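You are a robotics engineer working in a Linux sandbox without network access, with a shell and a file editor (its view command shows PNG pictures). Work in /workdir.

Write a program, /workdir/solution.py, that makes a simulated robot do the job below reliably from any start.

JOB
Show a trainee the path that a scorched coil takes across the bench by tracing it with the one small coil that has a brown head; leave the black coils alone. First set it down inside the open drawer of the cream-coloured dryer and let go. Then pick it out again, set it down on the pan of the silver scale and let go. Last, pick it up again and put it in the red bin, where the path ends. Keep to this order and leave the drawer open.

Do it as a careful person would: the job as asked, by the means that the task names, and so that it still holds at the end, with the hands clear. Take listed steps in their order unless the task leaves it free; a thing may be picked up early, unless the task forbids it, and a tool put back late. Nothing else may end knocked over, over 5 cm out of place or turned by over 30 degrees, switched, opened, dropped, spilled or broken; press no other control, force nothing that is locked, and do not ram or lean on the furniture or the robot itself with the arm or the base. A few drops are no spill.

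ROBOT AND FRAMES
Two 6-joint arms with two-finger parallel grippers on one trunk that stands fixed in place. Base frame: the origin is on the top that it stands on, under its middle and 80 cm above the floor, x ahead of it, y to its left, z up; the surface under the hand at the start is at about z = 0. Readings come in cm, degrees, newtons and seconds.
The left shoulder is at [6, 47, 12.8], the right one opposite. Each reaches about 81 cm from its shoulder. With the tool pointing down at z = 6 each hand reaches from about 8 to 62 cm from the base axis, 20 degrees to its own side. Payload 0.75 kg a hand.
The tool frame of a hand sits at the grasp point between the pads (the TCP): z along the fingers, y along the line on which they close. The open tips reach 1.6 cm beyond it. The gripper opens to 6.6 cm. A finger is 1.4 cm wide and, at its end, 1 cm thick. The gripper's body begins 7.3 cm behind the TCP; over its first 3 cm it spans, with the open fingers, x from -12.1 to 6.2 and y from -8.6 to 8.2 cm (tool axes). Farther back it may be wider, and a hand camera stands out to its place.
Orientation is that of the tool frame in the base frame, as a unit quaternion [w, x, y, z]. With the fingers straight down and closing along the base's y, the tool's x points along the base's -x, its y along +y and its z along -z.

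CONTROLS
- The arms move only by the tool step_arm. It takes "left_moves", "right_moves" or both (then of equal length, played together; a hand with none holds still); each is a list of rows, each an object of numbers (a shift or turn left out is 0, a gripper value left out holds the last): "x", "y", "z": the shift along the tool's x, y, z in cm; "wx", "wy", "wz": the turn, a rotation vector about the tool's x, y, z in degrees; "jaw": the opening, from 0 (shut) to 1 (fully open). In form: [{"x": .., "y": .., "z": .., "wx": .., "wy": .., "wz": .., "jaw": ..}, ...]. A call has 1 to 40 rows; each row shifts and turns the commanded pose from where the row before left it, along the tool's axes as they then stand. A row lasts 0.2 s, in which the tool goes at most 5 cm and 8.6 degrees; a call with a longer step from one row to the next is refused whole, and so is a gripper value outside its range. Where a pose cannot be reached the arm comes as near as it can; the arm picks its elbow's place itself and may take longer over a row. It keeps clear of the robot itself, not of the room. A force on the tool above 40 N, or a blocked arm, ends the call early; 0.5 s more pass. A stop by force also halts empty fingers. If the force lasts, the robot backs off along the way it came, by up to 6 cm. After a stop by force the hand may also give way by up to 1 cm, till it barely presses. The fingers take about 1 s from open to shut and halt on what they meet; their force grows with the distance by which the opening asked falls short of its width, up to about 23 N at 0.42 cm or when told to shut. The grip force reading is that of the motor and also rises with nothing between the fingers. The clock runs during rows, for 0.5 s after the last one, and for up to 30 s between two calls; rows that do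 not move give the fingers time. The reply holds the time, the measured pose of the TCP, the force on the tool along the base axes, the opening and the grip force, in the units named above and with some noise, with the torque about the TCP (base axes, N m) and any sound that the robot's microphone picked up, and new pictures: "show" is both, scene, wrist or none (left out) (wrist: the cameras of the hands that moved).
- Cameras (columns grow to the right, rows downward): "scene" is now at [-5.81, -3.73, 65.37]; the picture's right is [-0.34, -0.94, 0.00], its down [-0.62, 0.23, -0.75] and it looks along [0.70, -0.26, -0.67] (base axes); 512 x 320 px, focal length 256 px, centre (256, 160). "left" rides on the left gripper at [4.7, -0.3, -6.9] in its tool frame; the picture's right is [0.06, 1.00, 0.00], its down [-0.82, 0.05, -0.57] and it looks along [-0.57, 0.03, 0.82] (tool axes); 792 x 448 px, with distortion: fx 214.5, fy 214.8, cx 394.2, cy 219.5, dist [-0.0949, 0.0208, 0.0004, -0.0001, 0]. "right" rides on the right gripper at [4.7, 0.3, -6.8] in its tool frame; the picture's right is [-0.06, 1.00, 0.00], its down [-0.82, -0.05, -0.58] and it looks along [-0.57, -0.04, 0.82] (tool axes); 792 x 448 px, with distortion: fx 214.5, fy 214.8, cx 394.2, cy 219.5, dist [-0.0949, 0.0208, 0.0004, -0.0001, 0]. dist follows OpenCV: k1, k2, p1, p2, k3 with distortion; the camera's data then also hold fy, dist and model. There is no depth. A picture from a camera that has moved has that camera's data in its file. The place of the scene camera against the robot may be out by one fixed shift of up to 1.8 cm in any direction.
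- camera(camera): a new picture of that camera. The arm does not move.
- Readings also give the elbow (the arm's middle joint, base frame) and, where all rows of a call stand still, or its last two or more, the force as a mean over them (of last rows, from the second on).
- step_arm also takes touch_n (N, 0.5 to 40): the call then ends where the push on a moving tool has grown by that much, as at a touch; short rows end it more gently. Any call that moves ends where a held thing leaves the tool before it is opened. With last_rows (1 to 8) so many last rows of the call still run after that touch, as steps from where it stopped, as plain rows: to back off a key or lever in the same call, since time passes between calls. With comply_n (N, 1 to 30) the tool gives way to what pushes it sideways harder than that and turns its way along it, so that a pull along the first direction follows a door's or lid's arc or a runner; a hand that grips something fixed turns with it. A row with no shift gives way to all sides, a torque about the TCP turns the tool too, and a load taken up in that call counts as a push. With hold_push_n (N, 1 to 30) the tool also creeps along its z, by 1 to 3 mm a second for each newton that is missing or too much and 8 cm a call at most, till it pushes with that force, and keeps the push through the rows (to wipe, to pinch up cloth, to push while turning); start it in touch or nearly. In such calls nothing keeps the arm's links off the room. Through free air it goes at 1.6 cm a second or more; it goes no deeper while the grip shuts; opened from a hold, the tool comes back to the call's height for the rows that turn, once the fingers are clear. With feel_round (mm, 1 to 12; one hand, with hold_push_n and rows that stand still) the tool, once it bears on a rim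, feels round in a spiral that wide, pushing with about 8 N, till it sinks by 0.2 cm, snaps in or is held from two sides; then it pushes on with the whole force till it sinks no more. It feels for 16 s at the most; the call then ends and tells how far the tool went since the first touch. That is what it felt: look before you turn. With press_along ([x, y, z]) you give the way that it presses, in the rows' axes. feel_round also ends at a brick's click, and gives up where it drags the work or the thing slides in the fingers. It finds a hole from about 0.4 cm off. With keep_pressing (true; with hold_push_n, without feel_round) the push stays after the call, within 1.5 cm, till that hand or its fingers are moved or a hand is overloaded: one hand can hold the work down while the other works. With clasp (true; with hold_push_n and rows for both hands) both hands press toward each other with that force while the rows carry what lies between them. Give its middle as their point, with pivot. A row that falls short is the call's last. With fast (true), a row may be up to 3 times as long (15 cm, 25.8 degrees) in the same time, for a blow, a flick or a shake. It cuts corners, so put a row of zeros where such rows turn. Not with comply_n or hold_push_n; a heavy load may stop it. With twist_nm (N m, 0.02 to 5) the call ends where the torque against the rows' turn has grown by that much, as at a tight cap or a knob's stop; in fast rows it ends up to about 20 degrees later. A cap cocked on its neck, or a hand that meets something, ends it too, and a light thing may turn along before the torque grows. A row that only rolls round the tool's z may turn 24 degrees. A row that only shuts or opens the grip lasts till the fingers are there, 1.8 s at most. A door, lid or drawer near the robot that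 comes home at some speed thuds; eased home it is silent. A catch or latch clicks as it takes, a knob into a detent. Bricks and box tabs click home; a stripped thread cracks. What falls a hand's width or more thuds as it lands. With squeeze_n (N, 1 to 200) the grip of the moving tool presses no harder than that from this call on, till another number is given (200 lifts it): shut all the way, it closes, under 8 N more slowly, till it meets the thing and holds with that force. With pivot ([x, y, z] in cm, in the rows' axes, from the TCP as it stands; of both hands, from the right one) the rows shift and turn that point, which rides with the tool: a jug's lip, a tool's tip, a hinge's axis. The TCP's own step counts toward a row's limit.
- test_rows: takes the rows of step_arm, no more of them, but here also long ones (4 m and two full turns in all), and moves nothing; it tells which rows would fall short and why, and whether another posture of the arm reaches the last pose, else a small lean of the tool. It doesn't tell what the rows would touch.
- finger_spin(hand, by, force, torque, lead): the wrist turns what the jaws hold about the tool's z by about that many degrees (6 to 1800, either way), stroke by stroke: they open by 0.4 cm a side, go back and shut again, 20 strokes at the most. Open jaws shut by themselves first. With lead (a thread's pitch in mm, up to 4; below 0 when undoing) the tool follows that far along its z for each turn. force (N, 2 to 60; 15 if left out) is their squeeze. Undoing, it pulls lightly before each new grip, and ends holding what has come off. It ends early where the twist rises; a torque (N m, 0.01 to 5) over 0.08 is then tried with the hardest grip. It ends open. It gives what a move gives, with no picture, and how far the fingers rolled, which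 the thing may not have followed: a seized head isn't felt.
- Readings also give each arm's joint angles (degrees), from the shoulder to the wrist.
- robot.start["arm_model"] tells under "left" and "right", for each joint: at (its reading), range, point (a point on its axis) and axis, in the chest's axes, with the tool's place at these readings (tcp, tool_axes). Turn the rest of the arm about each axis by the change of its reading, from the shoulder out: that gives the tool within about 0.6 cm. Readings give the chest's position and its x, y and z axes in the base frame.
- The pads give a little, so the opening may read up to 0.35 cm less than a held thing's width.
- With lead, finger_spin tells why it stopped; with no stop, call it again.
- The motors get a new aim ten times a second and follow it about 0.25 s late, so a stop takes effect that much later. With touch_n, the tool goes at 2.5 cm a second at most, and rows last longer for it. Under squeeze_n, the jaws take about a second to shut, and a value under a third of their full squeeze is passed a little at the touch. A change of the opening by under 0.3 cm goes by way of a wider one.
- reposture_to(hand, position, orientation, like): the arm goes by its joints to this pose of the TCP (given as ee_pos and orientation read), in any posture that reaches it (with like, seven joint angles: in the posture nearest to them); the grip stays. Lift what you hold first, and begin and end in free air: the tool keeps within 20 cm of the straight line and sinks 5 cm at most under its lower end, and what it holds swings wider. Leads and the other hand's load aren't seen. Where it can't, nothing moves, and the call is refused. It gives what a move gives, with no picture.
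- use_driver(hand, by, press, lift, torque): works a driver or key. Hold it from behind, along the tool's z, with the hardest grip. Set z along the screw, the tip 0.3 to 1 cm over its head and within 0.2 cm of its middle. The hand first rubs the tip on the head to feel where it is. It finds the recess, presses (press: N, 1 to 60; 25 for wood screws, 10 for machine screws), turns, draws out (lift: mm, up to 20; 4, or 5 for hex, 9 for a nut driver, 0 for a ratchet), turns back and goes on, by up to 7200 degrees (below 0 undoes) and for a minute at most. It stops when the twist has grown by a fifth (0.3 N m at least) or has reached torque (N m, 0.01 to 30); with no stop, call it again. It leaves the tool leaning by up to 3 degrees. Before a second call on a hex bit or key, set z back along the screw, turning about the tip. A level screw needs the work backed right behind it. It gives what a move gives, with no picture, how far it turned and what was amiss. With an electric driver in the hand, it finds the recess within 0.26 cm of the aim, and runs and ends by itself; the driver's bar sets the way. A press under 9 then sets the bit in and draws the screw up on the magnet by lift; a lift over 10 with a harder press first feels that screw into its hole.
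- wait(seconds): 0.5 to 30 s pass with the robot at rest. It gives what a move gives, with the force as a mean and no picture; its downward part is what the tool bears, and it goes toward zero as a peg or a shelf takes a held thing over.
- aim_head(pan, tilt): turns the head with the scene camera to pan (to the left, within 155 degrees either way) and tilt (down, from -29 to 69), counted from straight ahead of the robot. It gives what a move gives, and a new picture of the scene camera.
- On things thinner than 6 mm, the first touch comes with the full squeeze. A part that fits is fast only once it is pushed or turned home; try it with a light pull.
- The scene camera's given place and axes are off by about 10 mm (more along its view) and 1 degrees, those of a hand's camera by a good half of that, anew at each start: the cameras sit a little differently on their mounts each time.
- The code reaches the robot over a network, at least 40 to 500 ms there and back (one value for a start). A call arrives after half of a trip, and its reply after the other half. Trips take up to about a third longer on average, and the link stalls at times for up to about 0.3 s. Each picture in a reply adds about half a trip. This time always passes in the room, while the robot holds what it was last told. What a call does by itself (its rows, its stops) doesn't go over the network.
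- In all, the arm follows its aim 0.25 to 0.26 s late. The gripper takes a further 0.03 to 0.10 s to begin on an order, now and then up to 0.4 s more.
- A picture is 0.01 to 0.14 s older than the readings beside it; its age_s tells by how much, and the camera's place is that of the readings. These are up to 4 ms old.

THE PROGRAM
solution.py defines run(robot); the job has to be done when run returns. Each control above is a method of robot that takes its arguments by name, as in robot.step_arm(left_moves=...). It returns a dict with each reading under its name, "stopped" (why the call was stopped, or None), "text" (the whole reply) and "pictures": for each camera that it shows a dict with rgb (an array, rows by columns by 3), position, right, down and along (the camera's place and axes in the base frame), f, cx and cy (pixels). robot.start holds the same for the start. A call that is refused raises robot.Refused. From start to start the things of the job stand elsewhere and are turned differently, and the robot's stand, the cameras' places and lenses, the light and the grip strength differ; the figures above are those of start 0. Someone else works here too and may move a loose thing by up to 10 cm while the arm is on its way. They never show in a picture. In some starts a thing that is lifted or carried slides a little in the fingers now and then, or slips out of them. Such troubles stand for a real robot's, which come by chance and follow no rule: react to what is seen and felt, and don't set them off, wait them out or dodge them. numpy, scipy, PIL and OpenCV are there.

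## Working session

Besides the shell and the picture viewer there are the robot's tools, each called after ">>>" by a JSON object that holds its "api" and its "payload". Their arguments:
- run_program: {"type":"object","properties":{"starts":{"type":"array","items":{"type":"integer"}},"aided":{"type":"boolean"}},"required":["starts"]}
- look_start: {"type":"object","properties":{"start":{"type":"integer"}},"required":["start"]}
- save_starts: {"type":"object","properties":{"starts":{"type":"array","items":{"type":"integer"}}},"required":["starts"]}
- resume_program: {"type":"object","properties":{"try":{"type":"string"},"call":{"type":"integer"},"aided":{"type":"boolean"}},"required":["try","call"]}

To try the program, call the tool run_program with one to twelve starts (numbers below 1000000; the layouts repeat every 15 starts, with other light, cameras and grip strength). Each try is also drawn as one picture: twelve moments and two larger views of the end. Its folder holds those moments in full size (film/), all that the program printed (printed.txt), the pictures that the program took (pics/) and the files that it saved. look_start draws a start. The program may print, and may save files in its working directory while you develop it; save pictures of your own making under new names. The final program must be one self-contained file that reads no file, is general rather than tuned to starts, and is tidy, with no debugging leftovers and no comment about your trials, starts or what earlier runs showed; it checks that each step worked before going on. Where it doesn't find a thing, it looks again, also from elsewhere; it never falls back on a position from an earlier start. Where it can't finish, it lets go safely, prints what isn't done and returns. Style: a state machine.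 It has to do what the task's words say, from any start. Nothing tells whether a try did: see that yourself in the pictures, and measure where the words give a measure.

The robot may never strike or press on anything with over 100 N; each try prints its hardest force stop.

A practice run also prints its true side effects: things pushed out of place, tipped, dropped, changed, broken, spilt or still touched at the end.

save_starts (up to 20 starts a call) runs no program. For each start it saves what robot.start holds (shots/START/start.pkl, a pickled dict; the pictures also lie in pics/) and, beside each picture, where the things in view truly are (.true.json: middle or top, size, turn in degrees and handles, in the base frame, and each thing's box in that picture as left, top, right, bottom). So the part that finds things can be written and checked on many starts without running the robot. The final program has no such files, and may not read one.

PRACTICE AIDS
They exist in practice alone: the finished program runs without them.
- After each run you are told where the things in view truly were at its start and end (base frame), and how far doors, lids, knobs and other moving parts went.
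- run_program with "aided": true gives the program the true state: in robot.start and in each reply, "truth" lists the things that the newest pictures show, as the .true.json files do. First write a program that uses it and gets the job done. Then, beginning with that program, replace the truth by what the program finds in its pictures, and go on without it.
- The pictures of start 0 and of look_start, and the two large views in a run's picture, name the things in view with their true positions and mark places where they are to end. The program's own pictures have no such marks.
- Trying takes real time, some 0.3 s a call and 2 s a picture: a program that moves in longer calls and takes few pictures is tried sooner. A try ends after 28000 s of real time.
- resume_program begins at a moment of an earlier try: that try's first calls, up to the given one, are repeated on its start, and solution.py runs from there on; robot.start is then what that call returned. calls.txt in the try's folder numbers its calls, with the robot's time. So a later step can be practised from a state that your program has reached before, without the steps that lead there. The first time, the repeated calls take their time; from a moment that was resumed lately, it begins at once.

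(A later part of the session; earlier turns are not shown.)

```bash
cd /workdir && for s in 124 129; do echo "=== $s"; grep -v "step n=\|^  search [dsrgp]" runs/013_start$s/trace.txt | cut -c1-200 | awk 'NR>62' | head -70; done
```

```text
=== 124
  search_coil #21 []   
  search_coil #21 []   
  search_coil #21 ['0.36'] [54.1 46.6  0.4] yaw 92 tilt 89 [53.6 44.7  2.3] 
== find_coil leg 1 t 237.4 call 95 stance [-26.2  34.8  41.4   0.4   2.2 -44.3] op 3.22 TRUE [30.1, -24.5, 5.5] -167.0 49
  hold 0.7 3.9 cost 119.4 [ 62.2 100.1   4.4  13.1   7.9 -34.1] -> 6.3 tilt 90 [ 52.7  44.    6.6  -8.1  -4.9 -34.7]
  vantage [ 57.3  73.5  15.   17.9  20.  -61.8]
  search_coil #21 []   TRUE [30.1, -24.5, 5.5] -167.0 49
  vantage [ 65.5  72.8  15.  -10.3 -11.6 -64. ]
  search_coil #22 []   TRUE [30.1, -24.5, 5.5] -167.0 49
  hold 0.7 2.5 cost 122.9 [ 45.2  34.8   4.4 107.   33.5  10.2] -> 6.1 tilt 90 [ 52.5  48.    6.6   7.2   4.4 -34.7]
  vantage [ 39.7  38.9  17.7 152.4   9.3  17.7]
  search_coil #23 []   TRUE [30.1, -24.5, 5.5] -167.0 49
  vantage [  46.    39.    17.7 -153.9   -8.8   18. ]
  search_coil #24 ['0.39', '0.37', '0.29'] [ 26.  -26.5   3.3] yaw 161 tilt 86 [ 26.6 -28.5   5.1] TRUE [30.1, -24.5, 5.5] -167.0 49
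  hold 1.8 3.6 cost 11.4 [ 44.2  34.9   6.1 102.6  34.2   7.6] -> 0.1 tilt 0 [ 52.5  47.9   8.4   7.2   4.4 -34.7]
  vantage [ 36.7  37.8  18.1 130.1  15.3  12.9]
  search_coil #25 ['0.39', '0.31', '0.30'] [ 25.3 -23.2   5.4] yaw -178 tilt 2 [ 27.3 -23.2   3.3] TRUE [30.1, -24.5, 5.5] -167.0 49
  vantage [29.  32.6 16.4 77.8 34.2 -7.4]
  search_coil #26 ['0.48', '0.38', '0.32'] [ 28.6 -25.3   7.7] yaw -160 tilt 9 [ 30.3 -24.9   5.5] TRUE [30.1, -24.5, 5.5] -167.0 49
== check leg 1 t 358.5 call 119 stance [28.9 32.4 17.  78.3 34.6 -8.4] op 3.22 TRUE [30.1, -24.5, 5.5] -167.0 49
== approach leg 1 t 358.5 call 119 stance [28.9 32.4 17.  78.3 34.6 -8.4] op 3.22 TRUE [30.1, -24.5, 5.5] -167.0 49
  hold 0.6 3.8 cost 2.2 [43.5 31.3  9.5 66.6  9.2 -4. ] -> 0.1 tilt 0 [ 54.7  46.2   8.8   5.    0.9 -10. ]
  search_coil #27 ['0.55', '0.37', '0.33', '0.31'] [ 27.2 -22.4   5.1] yaw -164 tilt 83 [ 29.6 -23.8   4.9] TRUE [30.1, -24.5, 5.5] -167.0 49
== approach leg 1 t 374.2 call 123 stance [43.7 31.2 20.7 65.6  6.9  5.4] op 3.81 TRUE [30.1, -24.5, 5.5] -167.0 49
  hold 0.6 3.8 cost 4.6 [ 50.4  32.9   4.7  55.7 -24.8  16.9] -> 1.4 tilt 0 [ 54.7  47.2   8.4 -40.  -34.9 -41.6]
  search_coil #28 ['0.39'] [ 27.3 -22.6   3.9] yaw -166 tilt 79 [ 29.6 -24.    3.5] TRUE [30.1, -24.5, 5.5] -167.0 49
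  search_coil #29 ['0.36', '0.34'] [ 27.6 -22.9   3.3] yaw -166 tilt 74 [ 30.  -24.3   2.7] TRUE [30.3, -24.5, 5.5] -167.0 49
  search_coil #30 ['0.41'] [ 27.8 -22.9   2.2] yaw -163 tilt 81 [ 30.3 -24.2   2.2] TRUE [30.3, -24.5, 5.5] -167.0 49
== grasp leg 1 t 392.5 call 132 stance [ 50.   32.8   6.8  53.6 -19.8  14.5] op 3.81 TRUE [30.3, -24.5, 5.5] -167.0 49
== find_coil leg 1 t 398.1 call 133 stance [ 49.7  32.3  11.2  53.8 -20.2  16.9] op 3.81 TRUE [30.3, -24.5, 5.5] -167.0 49
  hold 0.6 3.8 cost 110.2 [  49.1   32.9    1.6 -121.9  -29.7   18.5] -> 2.6 tilt 0 [ 54.3  47.7   8.5 125.3 -40.2 -28.5]
  vantage [  55.5   34.6   14.4 -108.3  -33.2   11. ]
  search_coil #31 ['0.30'] [ 29.4 -26.2   4.9] yaw 118 tilt 4 [ 30.4 -27.9   2.9] TRUE [30.3, -24.5, 5.5] -167.0 49
  vantage [ 52.   26.7  14.4 -44.8 -24.7 -24.8]
  search_coil #32 []   TRUE [30.3, -24.5, 5.5] -167.0 49
  hold 0.6 3.8 cost 0.9 [23.  33.5  9.5 67.   9.2 -3.9] -> 0.1 tilt 0 [ 49.9  46.2   8.8  -5.3  -0.9 -10. ]
  vantage [ 16.5  28.2  20.6  53.5  20.1 -14.9]
  search_coil #33 ['0.39'] [ 27.8 -21.8   5.5] yaw -172 tilt 2 [ 29.8 -21.6   3.5] TRUE [30.3, -24.5, 5.5] -167.0 49
== check leg 1 t 426.9 call 141 stance [ 16.5  27.7  20.6  53.7  21.1 -15.6] op 3.81 TRUE [30.3, -24.5, 5.5] -167.0 49
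== approach leg 1 t 426.9 call 141 stance [ 16.5  27.7  20.6  53.7  21.1 -15.6] op 3.81 TRUE [30.3, -24.5, 5.5] -167.0 49
  hold 0.6 3.8 cost 3.0 [  49.6   33.6    6.5 -131.5  -18.7   16.6] -> 0.0 tilt 0 [ 49.9  46.    8.7  -5.3  -2.3 -24.9]
  search_coil #34 ['0.32'] [ 28.2 -27.    3.1] yaw 86 tilt 91 [ 27.4 -25.2   5.1] TRUE [30.3, -24.5, 5.5] -167.0 49
== find_coil leg 1 t 446.9 call 146 stance [  49.8   33.4   18.3 -132.3  -21.1   18.2] op 3.81 TRUE [30.3, -24.5, 5.5] -167.0 49
  hold 0.6 3.8 cost 3.0 [  49.6   33.6    6.5 -131.5  -18.7   16.6] -> 0.0 tilt 0 [ 49.9  46.    8.7  -5.3  -2.3 -24.9]
  vantage [  55.2   37.    17.6 -117.1  -22.3   11.4]
  search_coil #35 ['0.33', '0.31', '0.30'] [ 29.8 -28.9   0.6] yaw 55 tilt 91 [ 28.7 -27.2   2.6] TRUE [30.3, -24.5, 5.5] -167.0 49
  vantage [ 56.   33.2  17.6 -77.9 -24.4  -5.2]
  search_coil #36 []   TRUE [30.3, -24.5, 5.5] -167.0 49
  hold 0.6 3.8 cost 0.3 [ 52.1  46.3   8.3  37.9  12.3 -15.8] -> 0.0 tilt 0 [ 49.9  46.    8.7  -5.3  -1.8 -19.9]
  vantage [ 50.8  42.   19.9  39.2  12.6 -15.5]
  search_coil #37 []   TRUE [30.3, -24.5, 5.5] -167.0 49
  vantage [ 54.7  41.1  19.9  -4.7  -1.6 -19.9]
  search_coil #38 []   TRUE [30.3, -24.5, 5.5] -167.0 49
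  hold 0.6 3.8 cost 0.7 [ 87.   66.2   6.8   3.    1.8 -35. ] -> 0.1 tilt 0 [ 49.9  45.8   8.6  -5.3  -3.2 -34.9]
  vantage [ 85.8  59.2  16.8  24.2  14.3 -31.9]
  search_coil #39 []   TRUE [30.3, -24.5, 5.5] -167.0 49
  vantage [107.9  49.2  23.1 -57.9 -42.4 -26.6]
  search_coil #40 []   TRUE [30.3, -24.5, 5.5] -167.0 49
== park leg 1 t 498.6 call 160 stance [108.2  46.5  23.1 -57.7 -43.8 -26.6] op 3.81 TRUE [30.3, -24.5, 5.5] -167.0 49
== survey leg 1 t 509.4 call 163 stance [ 24.9  34.7  41.1  -0.2   0.7 -43.8] op 3.81 TRUE [30.3, -24.5, 5.5] -167.0 49
  search_coil #41 ['0.43', '0.34', '0.28'] [ 30.1 -54.6   5.3] yaw -19 tilt 1 [ 28.3 -54.    3.3] 
  search_coil #41 ['0.35', '0.34', '0.29'] [ 34.6 -24.5   0.3] yaw 28 tilt 89 [ 32.8 -23.5   2.2] 
  search_coil #41 ['0.33', '0.32'] [ -6.5 -37.5   0.6] yaw -179 tilt 84 [ -4.5 -39.4   0.4] 
  search_coil #41 []   
  search_coil #41 ['0.37'] [54.  46.4  0.5] yaw -98 tilt 91 [53.6 44.5  2.5] 
== find_coil leg 1 t 509.4 call 168 stance [ 24.9  34.7  41.1  -0.2   0.7 -43.8] op 3.81 TRUE [30.3, -24.5, 5.5] -167.0 49
  hold 0.6 3.8 cost 1.2 [-17.9  25.3   6.5  88.8  10.   -0.2] -> 0.1 tilt 0 [ 50.   46.2   8.8  -4.9  -0.8 -10. ]
  vantage [-31.1  21.9  17.6  82.   24.8  -3.5]
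  search_coil #41 []   TRUE [30.3, -24.5, 5.5] -167.0 49
  vantage [-20.9  23.9  18.6 111.8   9.3   3.7]
=== 129
  held #23 0.38 [ 0.5 -0.   1. ] was [ 0.4 -0.1  1. ] turn [-0.6 -0.2 -1. ] now [ 46.8 -19.4  18.1] yaw 96 tilt 83 old [ 46.9 -19.4  18.1] yaw 94 tilt 84 TRUE [45.0, -21.0, 18.1] 96.0 81
  locate #24 scale 0.29 sup 0.28 [ 70.7 -29.2   0.1] yaw -0 tilt 5 lean [ 4.9 -1.9  0. ] was [ 60.8 -17.3  -0.1] yaw 14 tilt 0 offsets [ 1.3  0.3 -4.1  0.5 -1.8]
  vantage [ 17.1  54.9  19.   68.   38.1 -13.5]
  held #25 0.41 [ 0.1 -0.   1.1] was [ 0.4 -0.1  1. ] turn [  0.7 -16.7  -0.4] now [ 58.7 -30.4  18.4] yaw 174 tilt 68 old [ 58.8 -30.6  18.2] yaw 175 tilt 85 TRUE [60.1, -32.5, 16.6] 177.0 77
  locate #26 scale 0.37 sup 0.36 [ 72.2 -15.4   0.7] yaw -6 tilt 1 lean [ 0.3  0.8 -0. ] was [ 60.8 -17.3  -0.1] yaw 14 tilt 0 offsets [ 1.3  0.3 -4.1  0.5 -1.8]
  vantage [ 35.3  56.   22.  -65.2 -20.4 -12.3]
  held #27 0.43 [ 0.5 -0.   0.9] was [ 0.1 -0.   1.1] turn [ 1.8 -2.4 -0.4] now [ 51.9 -14.4  21.1] yaw 59 tilt 82 old [ 52.2 -14.6  21.1] yaw 60 tilt 84 TRUE [49.1, -14.9, 20.8] 61.0 82
  locate #28 scale 0.30 sup 0.28 [ 59.3 -25.5  -0.2] yaw -1 tilt 4 lean [-1.6 -3.9  0. ] was [ 60.8 -17.3  -0.1] yaw 14 tilt 0 offsets [ 1.3  0.3 -4.1  0.5 -1.8]
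== park leg 1 t 306.7 call 118 stance [ 35.3  56.3  22.1 -65.1 -20.6 -12.5] op 0.56 TRUE [49.1, -14.9, 20.8] 61.0 82
== survey leg 1 t 315.8 call 119 stance [-25.   35.7  41.6  -0.1   1.1 -44.1] op 0.56 
== carry leg 1 t 315.8 call 124 stance [-25.   35.7  41.6  -0.1   1.1 -44.1] op 0.56 
  vantage [ 21.6  46.6  22.    8.4   6.  -23. ]
  held #29 0.47 [0.5 0.  1. ] was [ 0.1 -0.   1.1] turn [ -0.4 -11.4  -0.3] now [ 49.4 -30.   21. ] yaw 120 tilt 73 old [ 49.7 -29.8  21.1] yaw 120 tilt 84 TRUE [48.5, -32.6, 19.8] 122.0 76
  locate #30 scale 0.39 sup 0.38 [ 59.8 -25.4   0.6] yaw -1 tilt 1 lean [ 0.2 -0.9  0. ] was [ 57.5 -25.1  -0.2] yaw -1 tilt 0 offsets [ 1.3  0.3 -4.1  0.5 -1.8]
  vantage [ 25.5  50.6  23.1 -35.6  -5.4 -11.3]
  held #31 0.47 [0.5 0.  0.9] was [0.5 0.  1. ] turn [-0.4  0.6 -0.4] now [ 51.7 -25.2  22.4] yaw 80 tilt 85 old [ 51.7 -25.2  22.4] yaw 80 tilt 84 TRUE [49.3, -26.8, 21.9] 81.0 86
  locate #32 scale 0.43 sup 0.43 [ 59.6 -25.5   0. ] yaw -1 tilt 2 lean [ 1.9 -0.8  0. ] was [ 57.5 -25.1  -0.2] yaw -1 tilt 0 offsets [ 1.3  0.3 -4.1  0.5 -1.8]
== set_down leg 1 t 365.0 call 128 stance [ 25.2  50.9  23.4 -34.9  -5.1 -12. ] op 0.56 TRUE [49.3, -26.8, 21.9] 81.0 86
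  held #33 0.51 [0.6 0.  1. ] was [0.5 0.  1. ] turn [-0.5  1.3 -0.2] now [ 61.5 -22.1   9. ] yaw 119 tilt 86 old [ 61.5 -22.1   9.1] yaw 119 tilt 84 TRUE [60.5, -24.8, 8.4] 120.0 88
  locate #34 scale 0.41 sup 0.61 [ 59.9 -25.3   0.2] yaw -1 tilt 1 lean [-0.6  0.6  0. ] was [ 59.7 -25.2   0.1] yaw -1 tilt 0 offsets [ 1.5  0.  -3.7  0.2 -1.7]
== find_coil leg 1 t 414.6 call 158 stance [ 24.   60.8   8.6   5.1   3.2 -12.5] op 3.17 TRUE [60.4, -24.9, 2.5] 122.0 84
  hold 0.6 3.8 cost 2.0 [ 24.   60.7   3.4   5.    3.5 -39.9] -> 2.2 tilt 84 [ 23.4  60.8   3.6  -9.7  -6.8 -39.4]
  vantage [ 20.4  52.3  17.1   8.4   6.1 -27.2]
  search_coil #35 ['0.65', '0.51'] [ 61.6 -22.4   3.2] yaw 120 tilt 84 [ 60.8 -25.    2.9] TRUE [60.4, -24.9, 2.5] 122.0 84
== check leg 1 t 418.9 call 160 stance [ 20.6  52.9  15.8   8.5   6.1 -25.5] op 3.17 TRUE [60.4, -24.9, 2.5] 122.0 84
  locate #36 scale 0.44 sup 0.59 [ 59.9 -25.6   0.7] yaw -1 tilt 1 lean [-1.4 -0.4  0. ] was [ 59.9 -25.3   0.2] yaw -1 tilt 0 offsets [ 1.7  0.1 -3.8  0.3 -1.6]
== approach leg 2 t 418.9 call 160 stance [ 20.6  52.9  15.8   8.5   5.7 -25.6] op 3.17 TRUE [60.4, -24.9, 2.5] 122.0 84
  hold 0.6 3.8 cost 109.6 [24.  61.1  3.6  6.   0.5 -5. ] -> 11.3 tilt 25 [ 46.9  71.8   5.8 -23.9 -26.  -58.8]
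== find_coil leg 2 t 427.4 call 161 stance [ 20.5  52.8  21.5   8.    5.5 -25.3] op 3.17 TRUE [60.4, -24.9, 2.5] 122.0 84
  hold 0.6 3.8 cost 109.6 [24.  61.1  3.6  6.   0.5 -5. ] -> 11.3 tilt 25 [ 46.9  71.8   5.8 -23.9 -26.  -58.8]
  vantage [ 21.1  54.2  17.9   8.9   3.1 -19.8]
  search_coil #37 ['0.71', '0.45'] [ 61.4 -22.2   3. ] yaw 120 tilt 82 [ 60.6 -24.9   2.8] TRUE [60.4, -24.9, 2.5] 122.0 84
== check leg 2 t 432.3 call 163 stance [ 21.1  54.3  18.2   9.4   3.1 -19.9] op 3.17 TRUE [60.4, -24.9, 2.5] 122.0 84
== approach leg 2 t 432.3 call 163 stance [ 21.1  54.3  18.2   9.4   3.1 -19.9] op 3.17 TRUE [60.4, -24.9, 2.5] 122.0 84
  hold 0.6 3.8 cost 110.9 [24.2 61.   3.6  5.7  0.5 -5. ] -> 11.3 tilt 25 [ 46.9  71.8   5.8 -23.9 -26.  -58.8]
== find_coil leg 2 t 440.5 call 164 stance [ 21.1  54.4  24.2   8.6   3.  -20.1] op 3.17 TRUE [60.4, -24.9, 2.5] 122.0 84
  hold 0.6 3.8 cost 109.6 [24.2 61.   3.6  5.7  0.5 -5. ] -> 11.3 tilt 25 [ 46.9  71.8   5.8 -23.9 -26.  -58.8]
  vantage [ 21.3  54.1  17.9   8.6   3.  -19.8]
  search_coil #38 ['0.72', '0.47'] [ 61.3 -22.2   3.1] yaw 120 tilt 82 [ 60.6 -24.8   2.8] TRUE [60.4, -24.9, 2.5] 122.0 84
== check leg 2 t 445.7 call 166 stance [ 21.1  54.6  17.5   9.1   2.9 -19.1] op 3.17 TRUE [60.4, -24.9, 2.5] 122.0 84
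== approach leg 2 t 445.7 call 166 stance [ 21.1  54.6  17.5   9.1   2.9 -19.1] op 3.17 TRUE [60.4, -24.9, 2.5] 122.0 84
  hold 0.6 3.8 cost 112.0 [24.2 60.9  3.6  5.7  0.5 -5. ] -> 11.3 tilt 25 [ 46.9  71.8   5.8 -23.9 -26.  -58.8]
== find_coil leg 2 t 453.7 call 167 stance [ 21.4  54.4  23.9   8.2   2.7 -19.9] op 3.17 TRUE [60.4, -24.9, 2.5] 122.0 84
  hold 0.6 3.8 cost 109.5 [24.2 60.9  3.6  5.7  0.5 -5. ] -> 11.3 tilt 25 [ 46.9  71.8   5.8 -23.9 -26.  -58.8]
  vantage [ 21.4  54.   17.9   8.5   3.  -19.8]
  search_coil #39 ['0.67'] [ 61.4 -22.1   2.7] yaw 120 tilt 82 [ 60.6 -24.8   2.4] TRUE [60.4, -24.9, 2.5] 122.0 84
== check leg 2 t 458.5 call 169 stance [ 21.4  54.5  17.3   8.9   2.8 -18.9] op 3.17 TRUE [60.4, -24.9, 2.5] 122.0 84
== approach leg 2 t 458.5 call 169 stance [ 21.4  54.5  17.3   8.9   2.8 -18.9] op 3.17 TRUE [60.4, -24.9, 2.5] 122.0 84
  hold 0.6 3.8 cost 113.3 [24.2 61.   3.6  5.9  0.5 -5. ] -> 11.3 tilt 25 [ 46.9  71.8   5.8 -23.9 -26.  -58.8]
== find_coil leg 2 t 466.1 call 170 stance [ 21.4  54.4  24.    8.2   2.7 -20.1] op 3.17 TRUE [60.4, -24.9, 2.5] 122.0 84
  hold 0.6 3.8 cost 109.6 [24.2 61.   3.6  5.9  0.5 -5. ] -> 11.3 tilt 25 [ 46.9  71.8   5.8 -23.9 -26.  -58.8]
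  vantage [ 21.4  54.1  17.9   8.8   3.  -19.8]
  search_coil #40 ['0.73', '0.37'] [ 61.2 -22.3   3.1] yaw 120 tilt 82 [ 60.5 -24.9   2.8] TRUE [60.4, -24.9, 2.5] 122.0 84
== check leg 2 t 471.0 call 172 stance [ 21.4  54.7  17.6   9.    2.9 -19.4] op 3.17 TRUE [60.4, -24.9, 2.5] 122.0 84
== approach leg 2 t 471.0 call 172 stance [ 21.4  54.7  17.6   9.    2.9 -19.4] op 3.17 TRUE [60.4, -24.9, 2.5] 122.0 84
  hold 0.6 3.8 cost 114.5 [24.2 60.8  3.6  5.7  0.5 -5. ] -> 11.3 tilt 25 [ 46.9  71.8   5.8 -23.9 -26.  -58.8]
== find_coil leg 2 t 478.4 call 173 stance [ 21.4  54.4  23.8   8.2   2.8 -19.8] op 3.17 TRUE [60.4, -24.9, 2.5] 122.0 84
  hold 0.6 3.8 cost 109.5 [24.2 60.8  3.6  5.7  0.5 -5. ] -> 11.3 tilt 25 [ 46.9  71.8   5.8 -23.9 -26.  -58.8]
  vantage [ 21.3  53.9  17.9   8.5   3.  -19.8]
  search_coil #41 ['0.71', '0.44'] [ 61.3 -22.3   3. ] yaw 120 tilt 83 [ 60.5 -25.    2.8] TRUE [60.4, -24.9, 2.5] 122.0 84
== check leg 2 t 482.8 call 175 stance [ 21.4  54.5  17.2   8.9   2.8 -18.8] op 3.17 TRUE [60.4, -24.9, 2.5] 122.0 84
== approach leg 2 t 482.8 call 175 stance [ 21.4  54.5  17.2   8.9   2.8 -18.8] op 3.17 TRUE [60.4, -24.9, 2.5] 122.0 84
  hold 0.6 3.8 cost 115.8 [24.1 60.8  3.6  6.1  0.5 -5. ] -> 11.3 tilt 25 [ 46.9  71.8   5.8 -23.9 -26.  -58.8]
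== find_coil leg 2 t 490.0 call 176 stance [ 21.4  54.3  23.9   7.8   2.6 -19.7] op 3.17 TRUE [60.4, -24.9, 2.5] 122.0 84
  hold 0.6 3.8 cost 109.5 [24.1 60.8  3.6  6.1  0.5 -5. ] -> 11.3 tilt 25 [ 46.9  71.8   5.8 -23.9 -26.  -58.8]
  vantage [ 21.2  53.9  17.9   9.    3.1 -19.8]
  search_coil #42 ['0.73', '0.37'] [ 61.3 -22.2   3. ] yaw 121 tilt 82 [ 60.6 -24.9   2.7] TRUE [60.4, -24.9, 2.5] 122.0 84
== check leg 2 t 494.4 call 178 stance [ 21.3  54.5  17.4   9.2   3.  -18.9] op 3.17 TRUE [60.4, -24.9, 2.5] 122.0 84
== approach leg 2 t 494.4 call 178 stance [ 21.3  54.5  17.4   9.2   3.  -18.9] op 3.17 TRUE [60.4, -24.9, 2.5] 122.0 84
  hold 0.6 3.8 cost 117.1 [24.2 60.8  3.6  6.4  0.6 -5. ] -> 11.3 tilt 25 [ 46.9  71.8   5.8 -23.9 -26.  -58.8]
```

```bash
cd /workdir && cat t30.py && python dev/ev.py 013_start124 17 18 19 24 26 27 && cp pics/m1.png pics/m2.png && python dev/ev.py 013_start129 22 28 30 32
```

```text
import sys;sys.path.insert(0,'dev')
from ev import *
E=load(sys.argv[1])['events'];ims=[]
for i in map(int,sys.argv[2:]):
    e=E[i];arm,cam,v,B,rgb=setup(e);rgb=np.uint8(np.clip(rgb*1.4,0,255))
    if e['what']=='held': p=arm.tool@Pose(*e['fit'][:2]);m=e['fit'][2]
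    elif e['fits']: p=Pose(*e['fits'][0][:2]);m=e['fits'][0][2]
    else: p=Pose(*e['known']);m=0
    r=max(45,v.focal[0]*4.5/length(p.origin-v.camera.origin));c=p.place(COIL_MIDDLE)
    ims+=[label(crop(v,draw(v,rgb,COIL_OUTLINE,p,3),c,r,3,390),f'#{i} {m:.2f}')]
tile(ims,3,'m1')
```

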